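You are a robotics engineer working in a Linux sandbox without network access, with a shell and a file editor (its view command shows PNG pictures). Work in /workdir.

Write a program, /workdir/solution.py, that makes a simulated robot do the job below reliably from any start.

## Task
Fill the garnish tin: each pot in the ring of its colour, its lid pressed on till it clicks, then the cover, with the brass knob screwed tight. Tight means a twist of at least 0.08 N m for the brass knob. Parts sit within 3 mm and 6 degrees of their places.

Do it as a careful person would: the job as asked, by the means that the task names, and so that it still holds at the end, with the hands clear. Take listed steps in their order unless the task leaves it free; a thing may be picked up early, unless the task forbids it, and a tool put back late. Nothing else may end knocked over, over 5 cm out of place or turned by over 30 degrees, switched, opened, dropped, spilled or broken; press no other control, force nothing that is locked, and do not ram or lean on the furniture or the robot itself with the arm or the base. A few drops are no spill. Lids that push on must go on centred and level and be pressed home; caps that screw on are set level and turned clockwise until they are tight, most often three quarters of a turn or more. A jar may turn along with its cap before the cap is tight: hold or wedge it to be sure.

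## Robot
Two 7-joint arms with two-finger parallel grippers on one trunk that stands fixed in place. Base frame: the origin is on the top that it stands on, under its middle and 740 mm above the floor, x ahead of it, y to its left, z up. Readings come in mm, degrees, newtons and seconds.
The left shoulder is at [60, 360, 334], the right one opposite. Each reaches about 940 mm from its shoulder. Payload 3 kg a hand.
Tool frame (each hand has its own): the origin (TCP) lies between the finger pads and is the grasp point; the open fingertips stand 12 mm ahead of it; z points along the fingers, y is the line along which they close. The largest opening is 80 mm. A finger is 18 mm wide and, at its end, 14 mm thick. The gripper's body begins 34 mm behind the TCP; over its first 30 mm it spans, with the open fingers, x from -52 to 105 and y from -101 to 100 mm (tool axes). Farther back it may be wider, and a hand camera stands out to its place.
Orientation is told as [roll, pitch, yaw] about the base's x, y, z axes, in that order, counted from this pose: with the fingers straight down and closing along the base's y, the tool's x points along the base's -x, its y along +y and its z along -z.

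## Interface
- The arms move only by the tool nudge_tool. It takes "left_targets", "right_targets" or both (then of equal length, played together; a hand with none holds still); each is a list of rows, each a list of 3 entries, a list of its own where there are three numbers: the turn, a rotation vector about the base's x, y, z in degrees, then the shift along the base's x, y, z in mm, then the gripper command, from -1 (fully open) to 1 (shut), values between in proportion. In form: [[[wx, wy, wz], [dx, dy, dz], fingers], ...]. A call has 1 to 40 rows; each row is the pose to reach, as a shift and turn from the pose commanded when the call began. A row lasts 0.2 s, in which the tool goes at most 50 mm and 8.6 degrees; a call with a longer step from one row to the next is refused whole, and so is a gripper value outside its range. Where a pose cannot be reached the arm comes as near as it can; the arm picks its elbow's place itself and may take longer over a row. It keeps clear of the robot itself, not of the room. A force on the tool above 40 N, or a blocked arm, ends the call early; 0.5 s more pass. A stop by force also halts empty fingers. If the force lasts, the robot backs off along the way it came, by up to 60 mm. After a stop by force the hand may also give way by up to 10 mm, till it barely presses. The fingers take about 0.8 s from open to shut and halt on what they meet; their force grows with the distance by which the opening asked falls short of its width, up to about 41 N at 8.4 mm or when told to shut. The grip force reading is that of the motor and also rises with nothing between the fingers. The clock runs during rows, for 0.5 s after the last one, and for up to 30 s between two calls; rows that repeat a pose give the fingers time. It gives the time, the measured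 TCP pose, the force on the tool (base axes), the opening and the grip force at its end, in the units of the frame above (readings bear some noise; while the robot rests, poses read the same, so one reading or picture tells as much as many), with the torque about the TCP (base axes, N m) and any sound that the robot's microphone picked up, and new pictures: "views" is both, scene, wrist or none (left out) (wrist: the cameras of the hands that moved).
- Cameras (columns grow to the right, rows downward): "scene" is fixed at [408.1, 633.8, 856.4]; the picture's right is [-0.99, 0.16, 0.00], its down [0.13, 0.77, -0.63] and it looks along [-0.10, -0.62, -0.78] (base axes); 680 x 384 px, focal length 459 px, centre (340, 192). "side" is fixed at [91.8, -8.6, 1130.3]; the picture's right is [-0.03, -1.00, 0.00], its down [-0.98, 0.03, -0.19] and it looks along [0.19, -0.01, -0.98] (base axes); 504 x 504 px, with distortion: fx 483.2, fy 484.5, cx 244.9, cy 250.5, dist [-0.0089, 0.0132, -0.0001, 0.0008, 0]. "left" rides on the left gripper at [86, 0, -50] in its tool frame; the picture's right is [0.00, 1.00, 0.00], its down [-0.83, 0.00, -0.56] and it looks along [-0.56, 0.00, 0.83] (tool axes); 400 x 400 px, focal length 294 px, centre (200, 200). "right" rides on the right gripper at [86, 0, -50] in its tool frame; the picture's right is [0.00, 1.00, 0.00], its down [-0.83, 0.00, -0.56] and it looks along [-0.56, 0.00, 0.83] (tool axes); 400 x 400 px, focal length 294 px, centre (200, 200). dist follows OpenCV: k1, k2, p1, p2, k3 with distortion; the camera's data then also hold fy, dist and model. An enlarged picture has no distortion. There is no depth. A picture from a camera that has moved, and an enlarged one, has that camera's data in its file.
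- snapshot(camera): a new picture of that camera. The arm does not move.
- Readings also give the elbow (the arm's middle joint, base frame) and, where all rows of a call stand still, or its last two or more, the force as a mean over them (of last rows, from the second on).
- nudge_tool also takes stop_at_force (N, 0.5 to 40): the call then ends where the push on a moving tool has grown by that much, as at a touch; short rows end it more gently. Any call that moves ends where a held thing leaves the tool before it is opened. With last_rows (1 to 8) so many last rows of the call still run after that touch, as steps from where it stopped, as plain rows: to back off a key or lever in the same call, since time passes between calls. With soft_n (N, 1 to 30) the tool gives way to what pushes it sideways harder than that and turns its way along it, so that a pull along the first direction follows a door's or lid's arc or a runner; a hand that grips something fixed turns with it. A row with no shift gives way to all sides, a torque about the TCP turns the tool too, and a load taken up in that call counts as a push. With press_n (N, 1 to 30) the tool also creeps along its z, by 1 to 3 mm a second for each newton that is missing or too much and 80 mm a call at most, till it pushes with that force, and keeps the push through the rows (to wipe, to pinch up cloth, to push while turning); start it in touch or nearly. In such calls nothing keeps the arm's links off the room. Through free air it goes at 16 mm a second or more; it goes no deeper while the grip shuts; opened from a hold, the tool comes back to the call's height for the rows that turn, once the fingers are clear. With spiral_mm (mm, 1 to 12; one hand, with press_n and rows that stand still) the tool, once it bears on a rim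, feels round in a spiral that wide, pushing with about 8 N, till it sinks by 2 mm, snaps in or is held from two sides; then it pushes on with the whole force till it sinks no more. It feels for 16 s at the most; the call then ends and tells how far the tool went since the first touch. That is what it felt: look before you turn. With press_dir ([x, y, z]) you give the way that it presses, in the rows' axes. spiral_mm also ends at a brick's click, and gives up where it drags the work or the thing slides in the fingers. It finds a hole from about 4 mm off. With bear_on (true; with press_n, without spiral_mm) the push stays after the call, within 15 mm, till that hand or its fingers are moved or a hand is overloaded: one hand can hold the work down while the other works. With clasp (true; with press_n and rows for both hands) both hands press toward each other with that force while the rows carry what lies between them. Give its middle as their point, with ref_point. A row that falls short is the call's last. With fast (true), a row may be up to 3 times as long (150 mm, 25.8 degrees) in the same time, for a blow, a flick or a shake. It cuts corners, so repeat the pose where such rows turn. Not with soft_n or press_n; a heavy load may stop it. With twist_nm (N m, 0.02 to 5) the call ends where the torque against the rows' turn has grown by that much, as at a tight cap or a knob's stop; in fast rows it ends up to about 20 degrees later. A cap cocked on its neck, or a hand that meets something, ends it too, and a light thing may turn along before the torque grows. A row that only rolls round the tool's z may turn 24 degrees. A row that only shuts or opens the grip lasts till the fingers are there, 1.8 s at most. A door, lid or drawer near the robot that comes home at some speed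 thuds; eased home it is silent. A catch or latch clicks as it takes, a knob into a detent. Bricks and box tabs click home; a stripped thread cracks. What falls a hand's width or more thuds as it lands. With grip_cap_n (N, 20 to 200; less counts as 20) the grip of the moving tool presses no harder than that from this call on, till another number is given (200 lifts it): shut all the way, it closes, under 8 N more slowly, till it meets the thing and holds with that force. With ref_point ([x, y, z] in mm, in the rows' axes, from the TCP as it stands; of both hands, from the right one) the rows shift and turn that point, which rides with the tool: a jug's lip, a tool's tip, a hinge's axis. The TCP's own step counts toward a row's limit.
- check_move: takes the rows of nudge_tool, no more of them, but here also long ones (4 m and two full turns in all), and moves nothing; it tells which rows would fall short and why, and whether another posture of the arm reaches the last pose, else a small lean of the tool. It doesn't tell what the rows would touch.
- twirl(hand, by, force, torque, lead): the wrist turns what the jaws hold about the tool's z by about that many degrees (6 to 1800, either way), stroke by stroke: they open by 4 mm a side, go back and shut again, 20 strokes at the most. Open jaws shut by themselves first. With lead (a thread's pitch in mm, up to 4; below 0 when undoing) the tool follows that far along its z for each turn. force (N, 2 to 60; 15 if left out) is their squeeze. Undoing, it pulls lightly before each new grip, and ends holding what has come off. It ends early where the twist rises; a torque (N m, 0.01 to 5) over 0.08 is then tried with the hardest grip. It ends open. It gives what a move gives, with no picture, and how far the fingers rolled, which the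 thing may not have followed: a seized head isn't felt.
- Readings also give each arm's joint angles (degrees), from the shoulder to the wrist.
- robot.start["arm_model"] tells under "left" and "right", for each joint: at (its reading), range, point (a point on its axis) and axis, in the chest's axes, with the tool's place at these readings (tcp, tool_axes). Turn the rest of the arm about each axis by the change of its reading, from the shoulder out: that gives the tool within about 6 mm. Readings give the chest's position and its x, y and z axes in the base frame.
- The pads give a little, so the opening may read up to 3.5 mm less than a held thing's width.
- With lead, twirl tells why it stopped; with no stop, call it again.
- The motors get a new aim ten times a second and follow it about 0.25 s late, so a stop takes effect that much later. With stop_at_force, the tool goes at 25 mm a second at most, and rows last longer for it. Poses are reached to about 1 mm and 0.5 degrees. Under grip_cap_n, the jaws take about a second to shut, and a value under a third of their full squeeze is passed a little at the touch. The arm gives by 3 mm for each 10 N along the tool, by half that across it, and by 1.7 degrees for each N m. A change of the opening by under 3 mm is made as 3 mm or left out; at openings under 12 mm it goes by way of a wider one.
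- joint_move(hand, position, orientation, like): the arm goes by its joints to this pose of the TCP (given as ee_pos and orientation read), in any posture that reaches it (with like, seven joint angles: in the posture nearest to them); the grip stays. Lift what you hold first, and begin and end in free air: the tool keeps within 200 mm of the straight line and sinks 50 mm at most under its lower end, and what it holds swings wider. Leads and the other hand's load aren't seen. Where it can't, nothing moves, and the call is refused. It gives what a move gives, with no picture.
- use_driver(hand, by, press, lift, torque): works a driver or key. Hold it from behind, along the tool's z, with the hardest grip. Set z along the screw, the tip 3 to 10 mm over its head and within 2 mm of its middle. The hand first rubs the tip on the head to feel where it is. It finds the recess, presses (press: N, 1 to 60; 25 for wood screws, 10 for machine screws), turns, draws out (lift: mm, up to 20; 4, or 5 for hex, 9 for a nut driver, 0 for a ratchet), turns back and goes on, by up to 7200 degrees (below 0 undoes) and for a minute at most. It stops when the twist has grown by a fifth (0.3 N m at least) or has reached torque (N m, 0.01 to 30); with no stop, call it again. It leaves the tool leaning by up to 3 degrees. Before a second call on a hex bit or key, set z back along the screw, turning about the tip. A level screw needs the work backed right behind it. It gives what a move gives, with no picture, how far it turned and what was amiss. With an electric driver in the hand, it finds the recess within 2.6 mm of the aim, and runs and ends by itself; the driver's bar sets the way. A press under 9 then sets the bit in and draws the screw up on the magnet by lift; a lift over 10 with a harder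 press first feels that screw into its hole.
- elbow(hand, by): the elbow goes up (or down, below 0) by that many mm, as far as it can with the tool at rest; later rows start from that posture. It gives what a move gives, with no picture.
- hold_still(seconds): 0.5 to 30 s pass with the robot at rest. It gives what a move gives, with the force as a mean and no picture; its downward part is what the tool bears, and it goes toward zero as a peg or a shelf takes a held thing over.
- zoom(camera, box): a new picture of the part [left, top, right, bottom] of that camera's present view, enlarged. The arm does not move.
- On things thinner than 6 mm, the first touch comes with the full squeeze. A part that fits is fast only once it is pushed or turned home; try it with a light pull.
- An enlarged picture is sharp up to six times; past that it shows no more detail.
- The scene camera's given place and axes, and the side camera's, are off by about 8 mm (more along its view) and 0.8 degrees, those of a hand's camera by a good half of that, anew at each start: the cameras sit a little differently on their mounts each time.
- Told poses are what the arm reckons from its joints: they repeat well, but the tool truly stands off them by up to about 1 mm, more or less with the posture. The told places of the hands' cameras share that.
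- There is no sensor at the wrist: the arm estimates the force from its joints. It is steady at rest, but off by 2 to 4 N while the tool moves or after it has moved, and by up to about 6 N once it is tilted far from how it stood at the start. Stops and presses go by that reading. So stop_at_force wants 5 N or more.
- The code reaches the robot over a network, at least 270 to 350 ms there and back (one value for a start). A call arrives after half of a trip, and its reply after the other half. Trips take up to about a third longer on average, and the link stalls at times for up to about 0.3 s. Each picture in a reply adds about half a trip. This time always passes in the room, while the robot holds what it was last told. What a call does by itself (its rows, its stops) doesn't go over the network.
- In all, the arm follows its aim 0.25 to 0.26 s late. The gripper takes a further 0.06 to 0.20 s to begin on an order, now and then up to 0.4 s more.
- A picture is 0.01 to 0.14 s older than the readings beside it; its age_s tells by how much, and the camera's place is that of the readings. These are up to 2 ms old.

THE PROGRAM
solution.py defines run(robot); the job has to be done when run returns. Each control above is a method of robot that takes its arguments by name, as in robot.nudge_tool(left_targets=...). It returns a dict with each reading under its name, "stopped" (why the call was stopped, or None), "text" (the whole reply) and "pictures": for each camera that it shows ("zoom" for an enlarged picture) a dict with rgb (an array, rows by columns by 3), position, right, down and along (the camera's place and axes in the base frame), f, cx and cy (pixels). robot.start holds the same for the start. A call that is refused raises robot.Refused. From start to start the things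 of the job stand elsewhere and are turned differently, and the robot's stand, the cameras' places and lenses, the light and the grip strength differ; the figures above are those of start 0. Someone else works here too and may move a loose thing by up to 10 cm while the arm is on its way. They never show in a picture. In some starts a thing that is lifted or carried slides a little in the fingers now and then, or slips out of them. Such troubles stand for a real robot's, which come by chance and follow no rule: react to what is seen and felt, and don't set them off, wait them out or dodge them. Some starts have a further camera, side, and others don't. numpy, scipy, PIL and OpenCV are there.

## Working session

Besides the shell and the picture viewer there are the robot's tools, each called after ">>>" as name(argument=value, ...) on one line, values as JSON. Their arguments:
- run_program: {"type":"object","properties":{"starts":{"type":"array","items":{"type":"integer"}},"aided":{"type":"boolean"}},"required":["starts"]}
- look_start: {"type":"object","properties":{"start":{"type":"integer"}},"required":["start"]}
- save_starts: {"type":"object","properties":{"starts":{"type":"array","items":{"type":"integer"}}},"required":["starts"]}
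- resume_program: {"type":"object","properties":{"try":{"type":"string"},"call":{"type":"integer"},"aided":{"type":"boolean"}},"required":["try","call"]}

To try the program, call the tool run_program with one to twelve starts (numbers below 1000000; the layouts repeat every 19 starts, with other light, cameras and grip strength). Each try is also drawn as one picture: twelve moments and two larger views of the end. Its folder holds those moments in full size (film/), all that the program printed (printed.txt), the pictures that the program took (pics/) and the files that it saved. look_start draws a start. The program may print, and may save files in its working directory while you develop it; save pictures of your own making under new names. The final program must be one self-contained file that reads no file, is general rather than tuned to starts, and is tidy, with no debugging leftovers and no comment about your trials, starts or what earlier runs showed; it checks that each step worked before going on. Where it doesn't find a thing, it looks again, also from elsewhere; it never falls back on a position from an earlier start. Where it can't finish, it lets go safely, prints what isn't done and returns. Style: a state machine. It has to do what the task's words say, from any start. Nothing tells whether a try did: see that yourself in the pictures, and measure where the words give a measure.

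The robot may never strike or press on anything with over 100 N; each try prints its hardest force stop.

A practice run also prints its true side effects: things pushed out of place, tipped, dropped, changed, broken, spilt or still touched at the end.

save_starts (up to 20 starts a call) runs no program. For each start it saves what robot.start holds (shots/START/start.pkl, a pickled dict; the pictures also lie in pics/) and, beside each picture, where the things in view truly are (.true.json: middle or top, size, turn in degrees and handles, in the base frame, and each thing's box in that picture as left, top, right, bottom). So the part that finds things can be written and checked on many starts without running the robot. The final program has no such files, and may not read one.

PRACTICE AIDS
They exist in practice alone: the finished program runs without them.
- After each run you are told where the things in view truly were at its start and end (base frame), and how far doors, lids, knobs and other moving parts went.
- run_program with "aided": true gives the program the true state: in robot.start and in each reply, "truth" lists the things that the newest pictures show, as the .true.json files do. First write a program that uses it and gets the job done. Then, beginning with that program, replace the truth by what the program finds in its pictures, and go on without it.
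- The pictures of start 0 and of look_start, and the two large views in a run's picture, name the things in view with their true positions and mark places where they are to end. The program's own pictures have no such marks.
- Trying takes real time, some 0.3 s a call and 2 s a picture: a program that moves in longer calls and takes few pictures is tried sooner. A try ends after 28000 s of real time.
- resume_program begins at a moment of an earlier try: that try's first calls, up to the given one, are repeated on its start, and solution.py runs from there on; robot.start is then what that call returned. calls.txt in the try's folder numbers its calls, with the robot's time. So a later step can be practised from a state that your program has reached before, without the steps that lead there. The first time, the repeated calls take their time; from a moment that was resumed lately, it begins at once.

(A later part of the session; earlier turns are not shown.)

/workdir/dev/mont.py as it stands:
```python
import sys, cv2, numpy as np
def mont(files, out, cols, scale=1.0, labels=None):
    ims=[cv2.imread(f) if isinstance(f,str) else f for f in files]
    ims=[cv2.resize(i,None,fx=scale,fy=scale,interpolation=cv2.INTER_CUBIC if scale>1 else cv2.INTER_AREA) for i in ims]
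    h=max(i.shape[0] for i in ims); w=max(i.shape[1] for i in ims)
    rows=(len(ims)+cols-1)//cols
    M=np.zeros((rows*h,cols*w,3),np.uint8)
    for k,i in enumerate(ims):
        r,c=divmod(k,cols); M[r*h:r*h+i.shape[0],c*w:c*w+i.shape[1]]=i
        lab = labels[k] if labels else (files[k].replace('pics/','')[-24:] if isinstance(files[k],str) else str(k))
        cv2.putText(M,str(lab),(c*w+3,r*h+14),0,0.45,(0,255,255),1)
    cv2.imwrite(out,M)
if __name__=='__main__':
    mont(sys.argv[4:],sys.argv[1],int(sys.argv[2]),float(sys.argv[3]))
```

```bash
cd /workdir; cat src/50_drive.py src/55_plan.py
```

```text
# ---------------------------------------------------------------------------- moving the arms

# Straight ways out of a cramped place for the right hand; those of the left hand mirror them.
DETOURS = np.array([(60.0, -100.0, 60.0), (100.0, -180.0, 80.0), (0.0, 0.0, 170.0), (120.0, 0.0, 120.0)])


class Arms:
    """The robot's controls, in poses and postures, with its latest readings."""

    def __init__(self, robot, room):
        self.robot, self.room = robot, room
        self.reading = robot.start
        self.asked = {hand: FULL_OPEN for hand in HANDS}
        self.mount = {hand: np.zeros(6) for hand in HANDS}
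        self.random = np.random.default_rng(0)

    def call(self, control, **arguments):
        try:
            reply = getattr(self.robot, control)(**arguments)
        except self.robot.Refused as refusal:
            raise Refusal(f"{control} was refused: {refusal}") from refusal
        if "left_ee_pos" in reply:
            self.reading = reply
        return reply

    def read(self, hand, name):
        return np.array(self.reading[f"{hand}_{name}"], float)

    def joints(self, hand):
        return self.read(hand, "joint angles")

    def axes(self, hand):
        turn = Rotation.from_euler("xyz", self.read(hand, "orientation"), degrees=True)
        return turn.as_matrix() @ DOWN

    def pose(self, hand, near_yaw=None):
        """The measured pose; unless told otherwise, its yaw counts the wrist's full turns too."""
        if near_yaw is None:
            near_yaw = SIDE[hand] * self.joints(hand) @ [1, 0, 1, 0, -1, 0, -1]
        return pose_from(self.read(hand, "ee_pos"), self.axes(hand), near_yaw)

    def rows(self, hand, path):
        turns = Rotation.from_matrix(axes_of(path) @ self.axes(hand).T).as_rotvec(degrees=True)
        shifts = path[:, :3] - self.read(hand, "ee_pos")
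        fingers = 1 - 2 * self.asked[hand] / FULL_OPEN
        return {f"{hand}_targets": [[w.tolist(), d.tolist(), fingers] for w, d in zip(turns, shifts)]}

    def can_follow(self, hand, corners):
        path = subdivide([self.pose(hand, corners[0][3]), *corners], 120.0, 30.0)
        return "fall short" not in self.call("check_move", **self.rows(hand, path))["text"]

    def nudge(self, hand, *corners, step=40.0, turn=7.5, rest=0, **options):
        """Go through the poses in straight lines; gives the last reply."""
        path = subdivide([self.pose(hand, corners[0][3]), *corners], step, turn)
        path = np.vstack([path] + [path[-1]] * rest)
        for rows in np.array_split(path, int(np.ceil(len(path) / (40 if options else 20)))):
            reply = self.call("nudge_tool", **self.rows(hand, rows), **options)
            if reply["stopped"] or norm(self.read(hand, "ee_pos") - rows[-1, :3]) > 5:
                break
        return reply

    def move(self, hand, *corners, **options):
        """Go through the poses in free air and make sure of arriving."""
        reply = self.nudge(hand, *corners, rest=1, **options)
        miss = self.pose(hand, corners[-1][3]) - corners[-1]
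        if reply["stopped"] or norm(miss[:3]) > 2.5 or norm(miss[3:]) > 2.5:
            raise Trouble(f"the {hand} hand did not arrive ({reply['stopped'] or 'out of reach'})")
        return reply

    def settle(self, hand, pose):
        """Make sure that the hand is at the pose, or all but."""
        if norm(self.pose(hand)[:3] - pose[:3]) > 3:
            raise Trouble(f"something is in the way of the {hand} hand")

    def set_fingers(self, hand, opening, **options):
        self.asked[hand] = opening
        self.nudge(hand, self.pose(hand), rest=3, **options)
        return float(self.read(hand, "opening"))

    def touch_down(self, hand, pose, lead=7.0):
        """Lower the load until it bears; gives how far above the pose that is."""
        self.move(hand, shifted(pose, dz=lead))
        height = np.inf
        for _ in range(3):
            reply = self.nudge(hand, shifted(pose, dz=-4.0), step=2.0, stop_at_force=6)
            before, height = height, self.pose(hand)[2] - pose[2]
            if not reply["stopped"] or height < 2.0 or before - height < 0.6:
                break
        return height

    def press(self, hand, force, rows=8, **options):
        """Push along the fingers, then take the push off again; gives the reply of the push."""
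        reply = self.nudge(hand, self.pose(hand), rest=rows, press_n=force, **options)
        self.ease(hand)
        return reply

    def ease(self, hand):
        push = self.read(hand, "ft_force")[2]
        if push > 4:
            self.nudge(hand, shifted(self.pose(hand), dz=0.3 * (push - 2)), rest=1)

    def look(self, hand):
        picture = self.call("snapshot", camera=hand)["pictures"][hand]
        joints = {arm: self.joints(arm) for arm in HANDS}
        return View(picture, hand, self.mount[hand], joints, self.read(hand, "opening"))

    def rise(self, hand, z):
        pose = self.pose(hand)
        if pose[2] < z - 3:
            self.nudge(hand, shifted(pose, dz=z - pose[2]), rest=1)

    def gaps(self, hand, q, extra=None, ignore=()):
        if extra is None:
            extra = finger_balls(self.asked[hand])
        return self.room.gaps(hand, np.atleast_2d(q), self.joints(OTHER[hand]), extra, ignore)

    def swing_is_clear(self, hand, a, b, least):
        q = np.linspace(a, b, 3 + int(abs(b - a).max() / 4))
        tool = joint_frames(hand, q)[1][:, 6]
        stray = norm(tool - np.linspace(tool[0], tool[-1], len(q))).max()
        if stray > 160 or tool[:, 2].min() < tool[[0, -1], 2].min() - 30:
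            return False
        from_ends = np.minimum(abs(q - a).max(1), abs(q - b).max(1))
        return (self.gaps(hand, q) > np.minimum(least + 0.5 * from_ends[:, None], (3.0, 25.0, 25.0))).all()

    def ways(self, hand, start, goal):
        """Chains of postures from start to goal along which the arm touches nothing."""
        least = self.gaps(hand, np.array([start, goal])).min(0) - 2

        def clear(a, b):
            return self.swing_is_clear(hand, a, b, least)

        def stopovers(a, b, count):
            share = self.random.uniform(0.1, 0.9, (count, 1))
            lift = self.random.uniform(0, 1, (count, 1)) * [0, -40, 0, -10, 0, 35, 0]
            q = a + share * (b - a) + lift + self.random.normal(0, 12, (count, 7))
            q = q[joint_slack(q) > 6]
            return q[np.argsort(norm(q - a) + norm(q - b))]

        if clear(start, goal):
            yield [goal]
        for via in stopovers(start, goal, 60):
            if clear(start, via) and clear(via, goal):
                yield [via, goal]
        firsts = [q for q in stopovers(start, (start + goal) / 2, 60) if clear(start, q)][:8]
        lasts = [q for q in stopovers((start + goal) / 2, goal, 60) if clear(q, goal)][:8]
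        for first, last in itertools.product(firsts, lasts):
            if clear(first, last):
                yield [first, last, goal]

    def go_by_joints(self, hand, goal):
        """Go to a posture round whatever is in the way; tells whether the arm got there."""
        for attempt in range(2):
            way = next(itertools.islice(self.ways(hand, self.joints(hand), goal), attempt, None), None)
            try:
                for q in way or ():
                    axes, origins = joint_frames(hand, q)
                    angles = Rotation.from_matrix(axes[6] @ DOWN).as_euler("xyz", degrees=True)
                    reply = self.call("joint_move", hand=hand, position=origins[6].tolist(),
                                      orientation=angles.tolist(), like=q.tolist())
                    if reply["stopped"]:
                        raise Trouble(f"the {hand} arm was stopped on its way ({reply['stopped']})")
                return way is not None
            except Refusal:
                continue
        return False

    def way_out(self, hand, q, shift):
        """The posture after a straight move by that shift, or None if that move is not clear."""
        pose = pose_of(hand, q)
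        trace = follow(hand, q, subdivide([pose, shifted(pose, *shift)], 20.0))
        if trace is None or (self.gaps(hand, trace) < np.minimum(self.gaps(hand, q) - 2, 10.0)).any():
            return None
        return trace[-1]

    def swing(self, hand, goal):
        """Go to a posture; where the joints find no way, the first and last stretch are straight lines."""
        if abs(self.joints(hand) - goal).max() < 1 or self.go_by_joints(hand, goal):
            return
        shifts = DETOURS * [1, SIDE[hand], 1]
        for _ in range(2):
            for entry in (self.way_out(hand, goal, shift) for shift in shifts):
                if entry is not None and self.go_by_joints(hand, entry):
                    self.move(hand, pose_of(hand, goal))
                    return
            for shift in shifts:
                if self.way_out(hand, self.joints(hand), shift) is not None:
                    self.move(hand, shifted(self.pose(hand), *shift))
                    break
        raise Trouble(f"the {hand} arm found no way")

    def park(self, hand):
        if abs(self.joints(hand) - PARKED).max() > 12:
            self.swing(hand, PARKED)

    def best_posture(self, hand, pose):
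        """The easiest posture in which the empty hand reaches the pose with room to spare."""
        q = postures(hand, pose)
        if len(q):
            q = q[(self.gaps(hand, q) > (3.0, 15.0, 15.0)).all(1)]
        return q[awkwardness(q).argmin()] if len(q) else None

    def reach(self, hand, pose):
        """Bring the empty hand to the pose if that can be done."""
        q = self.best_posture(hand, pose)
        try:
            if q is not None:
                self.swing(hand, q)
        except Trouble:
            return False
        return q is not None


# ---------------------------------------------------------------------------- planning

HOVER_Z = 110.0
LOOK_Z = {"pot": 110.0, "lid": 110.0, "cover": 150.0, "knob": 135.0}
TILTS = ((0,), (12, -12), (24, -24), (34, -34), (44,))
# Gaps to the robot, the parts and the furniture: near a part, on the way, and what may be given up.
NEAR_GAPS = np.array([0.0, 4.0, 4.0])
WAY_GAPS = np.array([0.0, 10.0, 12.0])
SLACK = np.array([12.0, 2.0, 20.0])


@dataclass
class Plan:
    """How a thing is fetched: the posture at the hover, the way down to it, and the way on.

    The route ends with the pose in which the thing is let go: in the tin, or else `aside`."""
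    thing: Thing
    hand: str
    posture: np.ndarray
    descent: list
    route: list
    aside: bool


def grip_pose(kind, xy, yaw, tilt):
    """The pose that grips a part on the table; leaning fingers stay as high as upright ones."""
    cos, sin = heading(abs(tilt))
    return make_pose(xy, SHAPES[kind].grip_z + 9 * sin - 12 * (1 - cos), yaw, tilt)


def load_balls(kind, tilt):
    """Balls that cover the shut fingers and the lower edge of the part that they hold."""
    shape, grip = SHAPES[kind], grip_pose(kind, np.zeros(2), 0.0, tilt)
    angles = np.linspace(0, 360, int(shape.radius / 4) + 3, endpoint=False)
    edge = (at_level((shape.radius - 7) * heading(angles), 7.0) - grip[:3]) @ axes_of(grip)
    return np.vstack([finger_balls(shape.grip_width), [(6, *ball, 8) for ball in edge]])


def goals_for(kind, tin, ring):
    """The poses in which a part sits in its place at a ring with room for the fingers."""
    turns = range(0, 360, 30)
    if kind == "pot":
        turns = (0, 180) if ring else range(0, 360, 60)
    elif kind == "lid" and ring:
        turns = (0, 30, 150, 180, 210, 330)
    z = SEAT[kind] + SHAPES[kind].grip_z
    return [make_pose(ring_centres(tin)[ring], z, tin[2] + 60 * (ring - 1) + turn) for turn in turns]


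class Planner:
    """Finds grips and ways for one arm while the other is parked."""

    def __init__(self, room):
        self.room = room
        self.slack = 0 * SLACK

    def posture(self, thing, hand, pose):
        """The best posture for a pose with the fingers open for a thing, and what it costs."""
        q = postures(hand, pose)
        q = q[np.argsort(awkwardness(q))[:24]]
        if not len(q):
            return None, np.inf
        gaps = self.room.gaps(hand, q, PARKED, finger_balls(thing.shape.opening), [thing])
        cost = awkwardness(q) + np.maximum(1 - gaps / 25, 0) ** 2 @ [1, 2, 2]
        cost[(gaps < NEAR_GAPS - self.slack).any(1)] = np.inf
        return q[cost.argmin()], cost.min()

    def passable(self, hand, q, corners, extra, ignore, margins):
        """The posture at the end of a path that the arm can follow without touching, or None."""
        path = subdivide(corners, 25.0, 10.0)
        trace = follow(hand, q, path)
        if trace is None:
            return None
        gaps = self.room.gaps(hand, np.vstack([q, trace]), PARKED, extra, ignore)
        at_first = gaps[0] - 1.5 + 0.1 * norm(path[:, :2] - corners[0][:2])[:, None]
        return trace[-1] if (gaps[1:] >= np.minimum(margins - self.slack, at_first)).all() else None

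    def grips(self, thing, tilts, favourite):
        """The hands and poses that can grip a thing, the best first."""
        found = []
        for hand, tilt, yaw in itertools.product(HANDS, tilts, range(0, 360, 15)):
            if any((hand, tilt) == failed[:2] and abs(wrap(yaw - failed[2])) < 50 for failed in thing.failed):
                continue
            pose = grip_pose(thing.kind, thing.xy, yaw, tilt)
            cost = (self.posture(thing, hand, pose)[1] + 0.3 * (hand != favourite)
                    + (norm(thing.xy - SHOULDER[hand][:2]) / 720) ** 6)
            if cost < np.inf:
                found.append((cost, hand, pose))
        return [entry[1:] for entry in sorted(found, key=lambda entry: entry[0])]

    def descent(self, thing, hand, grip):
        """A way down to a grip that is clear both empty and loaded, and the posture at its top."""
        above = shifted(grip, dz=thing.shape.height + 24 - thing.shape.grip_z)
        outward = bearing(thing.xy - SHOULDER[hand][:2])
        hovers = []
        for offset, turn in ((0, 0), (30, 0), (60, 0), (30, 180), (40, 90), (40, -90)):
            hover = make_pose(thing.xy + offset * heading(outward + turn), HOVER_Z, *grip[3:])
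            q, cost = self.posture(thing, hand, hover)
            hovers.append((cost + offset / 60, hover, q))
            if hovers[0][0] < 0.6:
                break
        for cost, hover, q in sorted(hovers, key=lambda entry: entry[0])[:3]:
            if cost == np.inf:
                break
            corners = [hover, above, grip]
            low = self.passable(hand, q, corners, finger_balls(thing.shape.opening), [thing], NEAR_GAPS)
            load = load_balls(thing.kind, grip[4])
            if low is not None and self.passable(hand, low, corners[::-1], load, [thing], NEAR_GAPS) is not None:
                return corners, q
        return None, None

    def route(self, thing, hand, q, start, goals):
        """A way from the start to over one of the goals, straight or round the arm's foot, and down."""
        base, load = SHOULDER[hand][:2], load_balls(thing.kind, start[4])
        first, last = bearing(start[:2] - base), bearing(goals[0][:2] - base)
        tins = [tin for tin in self.room.things if tin.kind in TINS and norm(tin.xy - goals[0][:2]) < 80]
        turned = [shifted(goal, turn=start[3] + wrap(goal[3] - start[3]) + extra - goal[3])
                  for goal in goals for extra in (-360, 0, 360)]
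        turned.sort(key=lambda goal: abs(goal[3] - start[3] - last + first))
        height = LOOK_Z[thing.kind] if tins else HOVER_Z
        for radius, lateness, goal in itertools.product((0, 360, 450), (1, 3), turned[:5]):
            xy = np.linspace(start[:2], goal[:2], 5)
            if radius:
                arc = base + radius * heading(np.linspace(first, last, 2 + int(abs(last - first) / 25)))
                xy = np.vstack([start[:2], arc[:-1], goal[:2]])
            share = np.cumsum(norm(np.diff(xy, axis=0)) + 1e-6)
            corners = [make_pose(place, start[2] + (height - start[2]) * min(1, 2 * part),
                                 start[3] + (goal[3] - start[3]) * part ** lateness, start[4])
                       for place, part in zip(xy[1:], share / share[-1])]
            end = self.passable(hand, q, [start, *corners], load, [thing], WAY_GAPS)
            if end is not None:
                end = self.passable(hand, end, [corners[-1], goal], load, [thing, *tins], NEAR_GAPS)
            if end is not None and joint_slack(end) > 6:
                return [*corners, goal]
        return None

    def free_spots(self, thing, hand, near):
        """Bare places where a thing can be put down and gripped afresh, the handiest first."""
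        radius = thing.shape.radius
        points = at_level(GRID_XY, 15.0)
        clear = np.minimum(self.room.parts_gap(points, [thing]), self.room.furniture_gap(points) - 40) - radius
        reach = {arm: norm(GRID_XY - SHOULDER[arm][:2]) for arm in HANDS}
        good = ((ndimage.distance_transform_edt(self.room.bare) * CELL > radius + 15) & (clear > 22)
                & (np.minimum(*reach.values()) > 270) & (reach[hand] > 350) & (reach[hand] < 680)
                & (norm(GRID_XY) > radius + 190))
        cost = norm(GRID_XY - near) - 4 * np.minimum(clear, 80)
        spots = []
        for xy in GRID_XY[good][np.argsort(cost[good])]:
            if len(spots) < 5 and all(norm(xy - spot) > 80 for spot in spots):
                spots.append(xy)
        return spots

    def route_aside(self, thing, hand, q, start, spots):
        for xy in spots:
            goals = [grip_pose(thing.kind, xy, yaw, start[4]) for yaw in range(0, 360, 45)]
            route = self.route(thing, hand, q, start, goals)
            if route:
                return route
        return None

    def handy_spots(self, thing, hand, goals):
        """The free spots from which an upright hand can take the thing on to the goals."""
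        origin, failed, spots = thing.xy, thing.failed, []
        thing.failed = []
        for thing.xy in self.free_spots(thing, hand, origin):
            if len(spots) < 3 and self.fetch(thing, goals, (0,), hand):
                spots.append(thing.xy)
        thing.xy, thing.failed = origin, failed
        return spots

    def fetch(self, thing, goals, tilts, favourite):
        """A plan to take a thing to one of the goals; with leaning fingers, to a free spot instead."""
        spots, tries = {}, dict.fromkeys(HANDS, 0)
        for hand, grip in self.grips(thing, tilts, favourite):
            tries[hand] += 1
            corners, q = self.descent(thing, hand, grip) if tries[hand] <= 8 else (None, None)
            if corners is None:
                continue
            aside = grip[4] != 0
            if aside and hand not in spots:
                spots[hand] = self.handy_spots(thing, hand, goals)
            route = (self.route_aside(thing, hand, q, corners[0], spots[hand]) if aside
                     else self.route(thing, hand, q, corners[0], goals))
            if route:
                return Plan(thing, hand, q, corners, route, aside)
        return None

    def choose(self, wishes, favourite):
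        """A plan for the first of the wishes, each a thing and its goals, that is easiest to meet."""
        for self.slack, tilts in itertools.product((0 * SLACK, SLACK), TILTS):
            for thing, goals in wishes:
                plan = self.fetch(thing, goals, tilts, favourite)
                if plan:
                    return plan
        return None
```

```bash
cd /workdir; cat src/60_job.py dev/tail.py dev/lib.py dev/t14.py
```

```text
# ---------------------------------------------------------------------------- the job

# Where the right hand looks over the table from; the left hand's poses mirror these.
SURVEY = np.array([
    (130, -680, 370, 90, 10), (340, -620, 370, 150, 10), (400, -520, 370, 50, 10),
    (430, -230, 370, 20, 10), (380, -330, 370, 180, 14), (260, -110, 370, 200, 10),
    (520, -40, 370, 180, 14), (590, -300, 370, 180, 14), (560, -600, 370, 155, 14)], float)
# Looks at the tin for calibration: yaw, height, and how far the hand stands back from its middle.
TIN_LOOKS = ((170, 150, 20), (90, 230, 60), (60, 150, 20), (-20, 150, 20))
LEAST_MATCH = 0.2
TIGHT_TWIST, KNOB_PUSH, LONGEST_STROKE = 0.3, 12, 270.0
MOST_TROUBLES, MOST_SURVEYS = 30, 12


class Job:
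    """The state machine: each state is a method that does one step and gives the next state."""

    def __init__(self, robot):
        self.room = Room()
        self.arms = Arms(robot, self.room)
        self.planner = Planner(self.room)
        self.hand = "right"
        self.views = []
        self.tin = None
        self.ring_colours = []
        self.shown = ["ring"] * 7
        self.covered = self.knob_on = self.tight = False
        self.plan = self.ring = self.seat = self.held = None
        self.surveys = self.troubles = 0

    def run(self):
        state = self.survey
        while state:
            try:
                state = state()
            except Trouble as trouble:
                print(f"Trouble: {trouble}.")
                self.troubles += 1
                state = self.recover if self.troubles < MOST_TROUBLES else self.finish

    # What is known

    def wanted(self):
        """How many parts of each kind are still to go in, in the order of the job."""
        return {"pot": self.shown.count("ring"), "lid": 7 - self.shown.count("lid"),
                "cover": int(not self.covered), "knob": int(not self.knob_on)}

    def ring_for(self, thing):
        if thing.kind == "pot":
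            return self.ring_colours.index(thing.colour)
        return self.shown.index("pot") if thing.kind == "lid" else 0

    def set_tin(self, tin):
        self.tin = tin
        others = [thing for thing in self.room.things if thing.kind not in TINS]
        self.room.things = [Thing("closed tin" if self.covered else "tin", tin[:2]), *others]

    def spot_tin(self, views, patch):
        """Find the tin wherever it is on the patch; its turn is taken to have changed little."""
        xy, score = spot_tin(views, patch, "cover" if self.covered else self.shown[0])
        if score < 0.25:
            raise Trouble("the tin is not to be seen")
        turn = 0.0 if self.tin is None else self.tin[2]
        if not self.covered:
            seen = tin_turn(views, xy, [TOP_CIRCLE[top] for top in set(self.shown[1:])])
            turn += (seen - turn + 30) % 60 - 30
        self.set_tin(np.r_[xy, turn])

    def track_tin(self, view):
        """Bring the tin's place up to date from a close look; tells whether it was there."""
        if self.covered:
            xy, score = locate(view, "cover", self.tin[:2], SEAT["cover"], 12.0)
            tin = np.r_[xy, self.tin[2]]
        else:
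            tin, score = locate_tin(view, self.tin, self.shown, 12.0)
        if score > LEAST_MATCH:
            self.set_tin(tin)
        return score > LEAST_MATCH

    def take_over(self, hand):
        """Make that hand the working one, with the other arm out of the way."""
        self.arms.park(OTHER[hand])
        self.hand = hand

    # States: finding things

    def survey(self):
        """Look over the whole table with both hands, from other places each time."""
        self.surveys += 1
        if self.surveys > MOST_SURVEYS:
            return self.finish
        arms, self.views = self.arms, []
        for hand in HANDS:
            arms.rise(hand, 390.0 if self.tin is None else 170.0)
        for hand in (self.hand, OTHER[self.hand]):
            self.take_over(hand)
            arms.set_fingers(hand, FULL_OPEN)
            poses = SURVEY + (self.surveys > 1) * arms.random.uniform(-1, 1, SURVEY.shape) * [50, 50, 0, 25, 0]
            poses = poses * [1, SIDE[hand], 1, SIDE[hand], 1]
            self.views += [arms.look(hand) for pose in poses if arms.reach(hand, pose)]
        mark_table(self.views)
        self.spot_tin(self.views, Patch(TABLE_MIDDLE, TABLE_HALF, 4.0))
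        return self.take_stock if self.ring_colours else self.calibrate

    def calibrate(self):
        """Look at the empty tin from all sides, to learn the cameras' mounts and the rings' colours."""
        arms, close = self.arms, []
        self.room.set_heights(carve(self.views, self.room.things)[0])
        for hand in (self.hand, OTHER[self.hand]):
            self.take_over(hand)
            views = []
            for yaw, z, back in TIN_LOOKS:
                poses = (make_pose(self.tin[:2] - back * heading(way), z + up, way)
                         for up, way in itertools.product((0, 60), SIDE[hand] * (yaw + np.array([0, 30, -30]))))
                if any(arms.reach(hand, pose) for pose in poses):
                    views.append(arms.look(hand))
            arms.mount[hand][:] = 0.0
            tin, share = calibrate(views, self.tin[:2]) if len(views) > 2 else (None, 0.0)
            if share < 0.5:
                arms.mount[hand][:] = 0.0
                raise Trouble(f"the {hand} camera could not be calibrated on the tin")
            self.set_tin(tin)
            close += views
        self.ring_colours = name_colours([ring_tint(close, xy) for xy in ring_centres(self.tin)], list(COLOURS))
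        self.views += close
        mark_table(self.views)
        return self.take_stock

    def take_stock(self):
        """Find the loose parts in the survey, and map what else stands about."""
        tin = self.room.things[0]
        parts = find_parts(self.views, tin, self.wanted())
        pots = [part for part in parts if part.kind == "pot"]
        if pots:
            missing = [colour for colour, top in zip(self.ring_colours, self.shown) if top == "ring"]
            for pot, colour in zip(pots, name_colours([pot_tint(self.views, pot.xy) for pot in pots], missing)):
                pot.colour = colour
        self.room.things = [tin, *parts]
        heights, self.room.bare = carve(self.views, self.room.things)
        self.room.set_heights(heights)
        return self.choose

    # States: moving one part

    def choose(self):
        """Plan the next part: the middle pot, the other pots, the lids, the cover, the knob."""
        kind = next((kind for kind, count in self.wanted().items() if count), None)
        if kind is None:
            return self.finish if self.tight else self.tighten
        things = [thing for thing in self.room.things if thing.kind == kind]
        things.sort(key=lambda thing: norm(thing.xy - [400.0, -300.0 * SIDE[self.hand]]))
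        wishes = [(thing, goals_for(kind, self.tin, self.ring_for(thing))) for thing in things]
        middle = [wish for wish in wishes if kind == "pot" and self.ring_for(wish[0]) == 0]
        self.plan = self.planner.choose(middle, self.hand) or self.planner.choose(wishes, self.hand)
        if self.plan is None:
            print(f"No {kind} is {'within reach' if things else 'to be seen'}; looking again.")
            return self.survey
        self.ring = self.ring_for(self.plan.thing)
        return self.approach

    def approach(self):
        """Hover over the part and see exactly where it is."""
        arms, plan, thing = self.arms, self.plan, self.plan.thing
        self.take_over(plan.hand)
        hover, above, grip = plan.descent
        thing.failed.append((plan.hand, grip[4], grip[3]))
        arms.set_fingers(self.hand, thing.shape.opening)
        arms.swing(self.hand, plan.posture)
        xy, score = locate(arms.look(self.hand), thing.kind, thing.xy, 0.0, 14.0)
        if score < LEAST_MATCH:
            print(f"The {thing.kind} is not where it was; looking again.")
            return self.survey
        change, thing.xy = xy - thing.xy, xy
        if norm(change) > 6:
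            thing.failed.pop()
            return self.choose
        plan.descent = [hover, shifted(above, *change), shifted(grip, *change)]
        whole_way = plan.descent[1:] + plan.descent[1::-1] + plan.route
        return self.grasp if arms.can_follow(self.hand, whole_way) else self.choose

    def grasp(self):
        arms, thing = self.arms, self.plan.thing
        hover, above, grip = self.plan.descent
        arms.move(self.hand, above)
        for _ in range(3):
            if not arms.nudge(self.hand, grip, step=5.0, rest=1, stop_at_force=8)["stopped"]:
                break
        arms.settle(self.hand, grip)
        width = arms.set_fingers(self.hand, 0.0, grip_cap_n=thing.shape.squeeze)
        if abs(width - thing.shape.grip_width) > 3:
            raise Trouble(f"the fingers closed to {width:.0f} mm on the {thing.kind}")
        self.held, thing.failed = thing, []
        arms.look(self.hand)
        self.room.things.remove(thing)
        arms.move(self.hand, above, hover)
        return self.carry

    def carry(self):
        self.arms.move(self.hand, *self.plan.route[:-1])
        self.seat = self.plan.route[-1]
        return self.put_aside if self.plan.aside else self.aim

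    def let_go(self):
        self.arms.ease(self.hand)
        self.arms.set_fingers(self.hand, self.held.shape.release)
        self.held = None

    def put_aside(self):
        """Stand the part on a free spot, to grip it afresh."""
        thing = self.held
        self.arms.touch_down(self.hand, self.seat, 12.0)
        thing.xy = self.arms.pose(self.hand)[:2]
        self.let_go()
        self.room.things.append(thing)
        self.arms.rise(self.hand, HOVER_Z)
        return self.choose

    def aim(self):
        """From over the tin, see exactly where the part has to go and how it sits in the fingers."""
        kind, view, pose = self.held.kind, self.arms.look(self.hand), self.arms.pose(self.hand, self.seat[3])
        if not self.track_tin(view):
            raise Trouble("the tin is not where it was")
        xy = ring_centres(self.tin)[self.ring]
        if kind in ("pot", "lid"):
            top = self.shown[self.ring]
            xy, score = locate(view, top, xy, SEAT[top], 2.5)
            if score < LEAST_MATCH / 2:
                raise Trouble(f"no {top} shows where the {kind} has to go")
        (ahead, up), score = locate_load(view, kind, pose)
        self.seat = min(goals_for(kind, self.tin, self.ring), key=lambda goal: abs(wrap(goal[3] - pose[3])))
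        self.seat[:2], self.seat[3] = xy, pose[3] + wrap(self.seat[3] - pose[3])
        self.arms.move(self.hand, make_pose(xy, pose[2], self.seat[3]))
        return {"pot": self.set_in, "lid": self.press_on, "cover": self.set_in, "knob": self.start_thread}[kind]

    def set_in(self):
        """Lower a pot into its ring, or the cover onto the tin."""
        if self.arms.touch_down(self.hand, self.seat) > 2.5:
            self.arms.press(self.hand, 8, spiral_mm=4)
        if self.arms.pose(self.hand)[2] - self.seat[2] > 2.5:
            raise Trouble(f"the {self.held.kind} does not go down into place")
        return self.check

    def press_on(self):
        """Press a lid onto its pot until it clicks."""
        self.arms.touch_down(self.hand, self.seat)
        for force, options in ((22, {}), (30, {}), (30, {"spiral_mm": 3})):
            if "snap" in self.arms.press(self.hand, force, **options)["text"]:
                return self.check
        raise Trouble("the lid does not click")

    def check(self):
        """Let go, and see that the part sits in its place."""
        kind = self.held.kind
        self.let_go()
        self.arms.rise(self.hand, LOOK_Z[kind])
        view = self.arms.look(self.hand)
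        self.track_tin(view)
        place = ring_centres(self.tin)[self.ring]
        xy, score = locate(view, kind, place, SEAT[kind], 8.0)
        if score < LEAST_MATCH or norm(xy - place) > 3:
            raise Trouble(f"the {kind} does not sit in its place")
        if kind == "cover":
            self.covered = True
            self.set_tin(np.r_[xy, self.tin[2]])
        else:
            self.shown[self.ring] = kind
        return self.choose

    # States: the knob

    def stroke_range(self):
        """The yaws at which a clockwise stroke about the knob can begin and has to end."""
        arms, ends = self.arms, []
        for way in (1, -1):
            q, pose = arms.joints(self.hand), arms.pose(self.hand)
            for _ in range(22):
                trace = follow(self.hand, q, [shifted(pose, turn=15 * way)])
                if (trace is None or joint_slack(trace[0]) < min(16, joint_slack(q) - 1)
                        or (arms.gaps(self.hand, trace)[0, ::2] < 5).any()):
                    break
                q, pose = trace[0], shifted(pose, turn=15 * way)
            ends.append(pose[3])
        spare = max(ends[0] - ends[1] - LONGEST_STROKE, 0) / 2
        return ends[0] - spare, ends[1] + spare

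    def wind_up(self, xyz):
        """Turn the hand back to where a stroke begins."""
        goal = np.r_[xyz, self.strokes[0], 0.0]
        self.arms.nudge(self.hand, (self.arms.pose(self.hand) + goal) / 2, goal, turn=20.0)
        self.arms.move(self.hand, goal)

    def stroke(self):
        """Turn the knob clockwise, pushing so that cover and tin stay; tells whether it took the twist."""
        arms = self.arms
        arms.nudge(self.hand, arms.pose(self.hand), rest=4, press_n=KNOB_PUSH)
        pose = arms.pose(self.hand)
        goal = np.r_[pose[:3], self.strokes[1], 0.0]
        reply = arms.nudge(self.hand, (pose + goal) / 2, goal, rest=1, press_n=KNOB_PUSH, twist_nm=TIGHT_TWIST)
        self.seat[2] = arms.pose(self.hand)[2]
        arms.ease(self.hand)
        return "torque grew" in (reply["stopped"] or "")

    def start_thread(self):
        """Set the knob on the stud and turn it until it has sunk onto the thread."""
        self.strokes, home = self.stroke_range(), self.seat[2]
        self.wind_up(np.r_[self.seat[:2], LOOK_Z["knob"]])
        self.arms.touch_down(self.hand, make_pose(self.seat[:2], home + 7.0, self.strokes[0]))
        self.stroke()
        if self.seat[2] - home > 6.5:
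            raise Trouble("the knob does not take the thread")
        self.knob_on = True
        self.let_go()
        return self.tighten

    def tighten(self):
        """Turn the knob stroke by stroke until it takes the twist."""
        arms, shape = self.arms, SHAPES["knob"]
        stops = 0
        for _ in range(20):
            self.wind_up(self.seat[:3])
            if abs(arms.set_fingers(self.hand, 0.0, grip_cap_n=200) - shape.grip_width) > 3:
                raise Trouble("the knob is not between the fingers")
            stops = stops + 1 if self.stroke() else 0
            arms.set_fingers(self.hand, shape.release)
            if stops == 2:
                self.tight = True
                arms.rise(self.hand, LOOK_Z["knob"])
                view = arms.look(self.hand)
                self.track_tin(view)
                locate(view, "knob", self.tin[:2], SEAT["knob"], 8.0)
                return self.finish
        raise Trouble("the knob does not get tight")

    # States: trouble and the end

    def recover(self):
        """Free the hand and look afresh."""
        arms = self.arms
        if self.held and arms.read(self.hand, "opening") < self.held.shape.grip_width - 5:
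            self.held = None
        if self.held:
            arms.look(self.hand)
            arms.rise(self.hand, LOOK_Z[self.held.kind])
            arms.look(self.hand)
            return self.finish
        arms.set_fingers(self.hand, self.plan.thing.shape.release if self.plan else FULL_OPEN)
        arms.rise(self.hand, HOVER_Z)
        arms.look(self.hand)
        return self.survey

    def finish(self):
        if self.held:
            self.let_go()
        self.arms.rise(self.hand, 250.0)
        left = [f"{count} {kind}" for kind, count in self.wanted().items() if count]
        left += [] if self.tight else ["tightening the knob"]
        print(f"Not done: {', '.join(left)}." if left else "The tin is filled, covered and screwed tight.")


def run(robot):
    Job(robot).run()


# ---- development logging
import pickle as _pk, time as _tm, traceback as _tb
_LOG=open('log.txt','w'); _VIEWS=[]; _S={'state':'','truth':{}}
np.set_printoptions(suppress=True,linewidth=250,precision=2)
def _log(*a): print(*a,file=_LOG,flush=True)
_call0=Arms.call
def _call(self,control,**k):
    h=k.get('hand') or k.get('camera') or ('left' if 'left_targets' in k else 'right'); _S['n']=_S.get('n',0)+1
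    if _S['n']>2000 or _tm.time()-_S['t0']>3000: _log('WATCHDOG'); raise SystemExit
    try: r=_call0(self,control,**k)
    except Trouble as t: _log('   ',_S['n'],control,h,'REFUSED',t); raise
    for t in r.get('truth',[]):
        L=_S['truth'].setdefault(t['name'],[]); c=np.array(t['centre'])
        if not any(norm(c-o)<2 for o in L):
            if _S.get('told') and not (_S['job'].held and _S['job'].held.kind==t['name'].split()[-1] and norm(c-self.read(_S['job'].hand,'ee_pos'))<30): _log('      truth new',t['name'],c,t.get('yaw'))
            L.append(c)
    j=_S.get('job'); note=''
    if j and j.held and 'left_ee_pos' in self.reading:
        P=self.read(j.hand,'ee_pos'); A=self.axes(j.hand)
        T=[t for t in r.get('truth',[]) if j.held.kind==t['name'].split()[-1]]
        if T:
            t=min(T,key=lambda t:norm(np.array(t['centre'])-P)); d=(np.array(t['centre'])-P)@A
            note=f"in hand {d.round(1)} tilt {t.get('tilt')}"
    if control=='check_move': _log('   ',_S['n'],'check',r['text'][:200].replace('\n',' ')); return r
    if control=='snapshot':
        p=dict(r['pictures'][h]); p['rgb']=cv2.imencode('.png',p['rgb'])[1]; j=_S['job']
        _VIEWS.append(dict(p=p,hand=h,mount=self.mount[h],q={a:self.joints(a) for a in HANDS},opening=float(self.read(h,'opening')),pose=self.pose(h),state=_S['state'],kind=j.plan.thing.kind if j.plan else '',ring=j.ring,shown=list(j.shown),tin=j.tin,xy=j.plan.thing.xy if j.plan else None,truth=[(t['name'],t['centre']) for t in r.get('truth',[])]))
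        _log('   ',_S['n'],'view',len(_VIEWS)-1,note); return r
    o={a:b for a,b in k.items() if a not in('left_targets','right_targets','hand','position','orientation','like')}
    x=[l.replace('the force on the tool changed by as much as was asked','TOUCH').replace('the torque grew by the amount asked','TWIST').split('; the commanded')[0][:200] for l in r['text'].split('\n') if not l.startswith(('left_','right_','chest','clock','left joints','right joints'))]
    _log('   ',_S['n'],control[:5],h[0],o or '',f"t{r['clock']:.0f}",self.pose(h).round(1),'F',self.read(h,'ft_force').round(0),'Mz',r[h+'_moment'][2],'op',r[h+'_opening'],'q',self.joints(h).round().astype(int),note,x or '')
    return r
Arms.call=_call
def _wrap(name):
    f=globals()[name]
    def g(*a,**k):
        r=f(*a,**k); _log('     ',name,*[x for x in a[1:] if isinstance(x,(str,float,np.ndarray))],'->',*[np.round(x,2) for x in r]); return r
    globals()[name]=g
for _n in ('locate','locate_tin','locate_load','spot_tin','calibrate'): _wrap(_n)
def _state(name):
    f=getattr(Job,name)
    def g(self):
        _S['state']=name; _S['job']=self; _log(name.upper(),f'[{_tm.time()-_S["t0"]:.0f}s]')
        try: r=f(self)
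        except Trouble as t: _log('TROUBLE',t); raise
        if name=='take_stock': _S['told']=True; _log(self.ring_colours,*[f'{t.colour}{t.kind}{t.xy.round()}' for t in self.room.things]); _pk.dump((self.tin,[(t.kind,t.xy,t.colour) for t in self.room.things[1:]],self.ring_colours,carve(self.views,self.room.things)[0],self.room.bare),open(f'world{self.surveys}.pkl','wb'))
        if name=='choose' and self.plan: p=self.plan; _log('  plan',p.thing.colour,p.thing.kind,p.hand,'grip',p.descent[-1].round(),'hover',p.descent[0][:2].round(),'to',p.route[-1].round(),'aside'*int(p.aside),'ring',self.ring)
        return r
    setattr(Job,name,g)
for _n in 'survey calibrate take_stock choose approach grasp carry put_aside aim set_in press_on check start_thread tighten recover finish'.split()+globals().get('_MORE',[]):
    if hasattr(Job,_n): _state(_n)
_run0=run
def run(robot):
    _S['t0']=_tm.time()
    try: _run0(robot)
    except Exception: _log(_tb.format_exc()); raise
    finally: _pk.dump(_VIEWS,open('views.pkl','wb')); _log('END',round(_tm.time()-_S['t0']))
import glob,pickle,time,sys,json,os,re
sys.path.insert(0,'/workdir/dev')
from mont import mont
for _f in sorted(glob.glob('/workdir/src/*.py')): exec(compile(open(_f).read(),_f,'exec'))
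np.set_printoptions(suppress=True,linewidth=200,precision=2)
RUNS=sorted(glob.glob('/workdir/runs/01[012]_start*'))
def load(run):
    L=pickle.load(open(run+'/log.pkl','rb')); M={h:np.zeros(6) for h in HANDS}
    mk=lambda p:View(p,p['hand'],M[p['hand']],p['q'],80.)
    T=[]
    for (n,c),t in L['truth'].items():
        k='tin' if n=='garnish tin' else 'cover' if n=='tin cover' else 'lid' if n=='pot lid' else 'pot' if n.endswith(' pot') else 'knob' if n=='brass knob' else None
        if k and not any(o.kind==k and norm(o.xy-c[:2])<5 for o in T): T.append(Thing(k,np.array(c[:2]),colour=n)); T[-1].score=t['yaw']
    return [mk(p) for p in L['survey']],[mk(p) for p in L['cal']],T,M
def show(v,g=.7): return (255*(v.rgb[...,::-1]/255)**g).astype(np.uint8).copy()
def views(run):
    out=[]
    for d in pickle.load(open(f'/workdir/runs/{run}/views.pkl','rb')):
        p=dict(d['p']); p['rgb']=cv2.imdecode(p['rgb'],-1); d['mk']=(lambda p=p,d=d:View(p,d['hand'],d['mount'],d['q'],d['opening'])); out.append(d)
    return out
def crop(v,kind,foot,half=None,size=300,P=None):
    if P is None: P,_=outline(v,kind,foot)
    px=v.project(P); c=(px.min(0)+px.max(0))/2 if half is None else v.project(foot+[0,0,15.])
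    half=half or abs(px-c).max()*1.2
    k=size/(2*half); A=np.array([[k,0,size/2-k*c[0]],[0,k,size/2-k*c[1]]])
    im=cv2.warpAffine(show(v,.6),A,(size,size),flags=cv2.INTER_CUBIC)
    for p in px@A[:,:2].T+A[:,2]: cv2.circle(im,tuple(np.round(p*16).clip(-9e3,9e3).astype(int).tolist()),12,(0,0,255),-1,cv2.LINE_AA,4)
    return im
def scatter(P,C,title,size=400):
    P=np.array(P,float); lo,hi=P.min(0)-5,P.max(0)+5; im=np.full((size,size,3),255,np.uint8); f=lambda p:(int((p[0]-lo[0])/(hi[0]-lo[0])*size),int(size-(p[1]-lo[1])/(hi[1]-lo[1])*size))
    for a in (0,1):
        st=[s for s in (1,2,5,10,20,50,100,200) if (hi[a]-lo[a])/s<12][0]
        for v in np.arange(np.ceil(lo[a]/st)*st,hi[a],st):
            p,q=lo.copy(),hi.copy(); p[a]=q[a]=v; cv2.line(im,f(p),f(q),(225,225,225)); cv2.putText(im,f'{v:.0f}',(f(p)[0]+1,f(p)[1]-2),0,.35,(0,0,0))
    for p,c in zip(P,C): cv2.circle(im,f(p),2,c,-1)
    cv2.putText(im,title,(40,14),0,.5,(120,0,0)); cv2.rectangle(im,(0,0),(size-1,size-1),0); return im
exec(open('/workdir/dev/lib.py').read())
W=pickle.load(open('/workdir/dev/worlds.pkl','rb'))
def sim(name,tin,F,rings,H,b):
    room=Room(); room.set_heights(H); room.bare=b; tt=Thing('tin',tin[:2]); room.things=[tt]+[Thing(*f) for f in F]; P=Planner(room); hand='right'; out=name+':'; t0=time.time(); nl=0
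    for kind in ('pot','lid','cover','knob'):
        while True:
            L=[t for t in room.things if t.kind==kind]
            if not L: break
            ring=lambda t: rings.index(t.colour) if kind=='pot' else nl if kind=='lid' else 0
            L.sort(key=lambda t:(kind=='pot' and ring(t)>0, SIDE[hand]*t.xy[1]))
            if kind=='pot' and ring(L[0])==0: p=P.choose([(L[0],goals_for(kind,tin,0))],hand)
            else: p=None
            p=p or P.choose([(t,goals_for(kind,tin,ring(t))) for t in L],hand)
            if p is None: out+=f' FAIL {kind} '+' '.join(f'{t.xy.round()}r{ring(t)}' for t in L); [room.things.remove(t) for t in L]; break
            hand=p.hand
            if os.environ.get("V"): print(kind,p.thing.xy,p.thing.colour,p.hand,p.descent[-1],p.route[-1],P.slack,round(time.time()-t0,1),flush=True)
            if not p.aside:
                out+=' '+hand[0]+('*' if P.slack.any() else ''); room.things.remove(p.thing); nl+=kind=='lid'
            else: out+=f" [{kind} {p.thing.xy.round()} {hand[0]} t{p.descent[-1][4]:.0f}{'*' if P.slack.any() else ''}]"; p.thing.xy=p.route[-1][:2]; p.thing.tries=getattr(p.thing,'tries',0)+1
            if getattr(p.thing,'tries',0)>2: out+=' LOOP'; room.things.remove(p.thing)
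        if kind=='cover': tt.kind='closed tin'
    print(out,f'{time.time()-t0:.0f}s',flush=True)
if __name__=='__main__':
    for name,w in W.items():
        if len(sys.argv)<2 or name[5:] in sys.argv[1:]: sim(name,*w)
```

```bash
cd /workdir; ls runs | tr '\n' ' '; for r in runs/01[345]*; do echo; echo == $r; grep -n -A26 "^START_THREAD\|^SCREW" $r/log.txt 2>/dev/null | cut -c1-210 | head -44; done
```

```text
002_start0 003_start0 004_start0 005_start0 006_start0 007_start0 008_start0 009_start0 010_start13 011_start19 011_start20 011_start21 011_start22 011_start23 011_start24 011_start25 011_start26 011_start27 012_start28 012_start29 012_start30 012_start31 012_start33 012_start34 012_start35 012_start36 012_start37 013_start0 013_start4 014_start0 015_start0 016_start0 016_start1 016_start3 016_start5 017_start0 017_start19 017_start38 
== runs/013_start0

== runs/013_start4
797:START_THREAD [881s]
798-    429 nudge l  t857 [413.5 -26.4 135.3  56.1   0.1] F [-0. -0. -1.] Mz 0.1 op 28.1 q [ 55  14  -7 133   4  33 101] 
799-    430 nudge l  t858 [413.5 -26.6 110.5  56.2  -0.1] F [ 0.  0. -1.] Mz 0.23 op 28.1 q [ 55  18  -7 133   4  30 101] 
800-    431 nudge l {'stop_at_force': 6} t861 [413.7 -27.3 101.5  56.2  -0.1] F [0. 2. 2.] Mz 0.23 op 28.1 q [ 55  19  -7 133   4  28 101] ["stopped in row 6 (left hand): the force on the tool changed by as muc
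801-    432 nudge l {'press_n': 8} t862 [413.7 -27.4 101.5  56.2  -0.1] F [-1.  3.  6.] Mz 0.22 op 28.1 q [ 55  19  -7 132   4  28 101] 
802-    433 nudge l {'press_n': 8, 'twist_nm': 0.3} t864 [414.4 -28.1 100.2  66.8   0.1] F [0. 1. 1.] Mz 0.11 op 29.0 q [ 57  20  -9 132   7  29 110] ['stopped in row 3 (left hand): the torque grew by the amoun
803-    434 nudge l  t865 [414.4 -28.1 100.1  66.9   0.1] F [ 1.  0. -0.] Mz 0.13 op 38.9 q [ 57  20  -9 132   7  29 110] 
804-TIGHTEN [898s]
805-    435 nudge l  t866 [414.4 -28.1 100.1  66.9   0.1] F [ 1.  0. -0.] Mz 0.12 op 38.9 q [ 57  20  -9 132   7  29 110] 
806-    436 nudge l {'grip_cap_n': 200} t868 [414.4 -28.1 100.2  66.9   0.1] F [1. 0. 0.] Mz 0.1 op 29.0 q [ 57  20  -9 132   7  29 110] 
807-      truth new tin cover [415. -29.  68.] -110.0
808-    437 nudge l {'press_n': 8} t870 [414.7 -28.5 100.2  66.9   0.1] F [-1.  2.  7.] Mz 0.1 op 29.0 q [ 57  20  -9 132   7  29 110] 
809-    438 nudge l {'press_n': 8, 'twist_nm': 0.3} t871 [414.7 -28.5 100.2  66.9   0.1] F [0. 2. 9.] Mz 0.11 op 28.7 q [ 57  20  -9 132   7  29 110] 
810-    439 nudge l  t872 [414.7 -28.5 100.2  66.9   0.2] F [2. 1. 4.] Mz 0.11 op 28.7 q [ 57  20  -9 132   7  29 110] 
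811-    440 nudge l  t875 [414.7 -28.5 100.2  66.9   0.1] F [ 1. -0.  0.] Mz 0.13 op 38.9 q [ 57  20  -9 132   7  29 110] 
812-    441 nudge l  t876 [414.7 -28.3  98.5  66.9   0.1] F [1. 0. 0.] Mz 0.22 op 38.9 q [ 57  20  -9 132   7  28 110] 
813-    442 nudge l {'grip_cap_n': 200} t878 [414.1 -28.5  98.6  66.8  -0.3] F [-1. -1.  1.] Mz 0.1 op 29.7 q [ 58  20  -9 132   6  29 110] 
814-    443 nudge l {'press_n': 8} t880 [414.3 -28.6  98.6  66.8  -0.3] F [-2.  2.  8.] Mz 0.1 op 29.7 q [ 58  20  -9 132   6  29 110] 
815-    444 nudge l {'press_n': 8, 'twist_nm': 0.3} t881 [414.3 -28.7  98.6  66.8  -0.1] F [-2.  1.  8.] Mz 0.1 op 29.7 q [ 58  20  -9 132   6  29 110] 
816-    445 nudge l  t882 [414.3 -28.7  98.6  66.8   0.1] F [-1.  0.  6.] Mz 0.1 op 29.7 q [ 57  20  -9 132   6  28 110] 
817-    446 nudge l  t884 [414.3 -28.6  98.6  66.8   0.1] F [ 0. -0.  0.] Mz 0.1 op 38.6 q [ 57  20  -9 132   7  28 110] 
818-    447 nudge l  t886 [414.2 -28.6  96.9  66.8   0.1] F [ 2. -1.  1.] Mz 0.12 op 38.6 q [ 57  20  -9 132   7  28 110] 
819-    448 nudge l {'grip_cap_n': 200} t888 [414.2 -28.6  96.9  66.8   0.1] F [ 1. -1.  1.] Mz 0.12 op 29.7 q [ 57  20  -9 132   7  28 110] 
820-    449 nudge l {'press_n': 8} t890 [414.3 -28.7  96.9  66.8   0.1] F [-0.  1.  8.] Mz 0.11 op 29.7 q [ 57  20  -9 132   7  28 110] 
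821-    450 nudge l {'press_n': 8, 'twist_nm': 0.3} t891 [414.3 -28.7  96.9  66.8   0.1] F [-0.  1.  8.] Mz 0.11 op 29.7 q [ 57  20  -9 132   7  28 110] 
822-    451 nudge l  t892 [414.3 -28.7  96.9  66.8   0.1] F [ 1. -0.  4.] Mz 0.1 op 29.7 q [ 57  20  -9 132   7  28 110] 
823-    452 nudge l  t894 [414.5 -28.7  95.9  67.3   0.1] F [ 2. -1.  1.] Mz 0.1 op 38.6 q [ 57  20  -9 132   7  28 110] 

== runs/014_start0

== runs/015_start0
```

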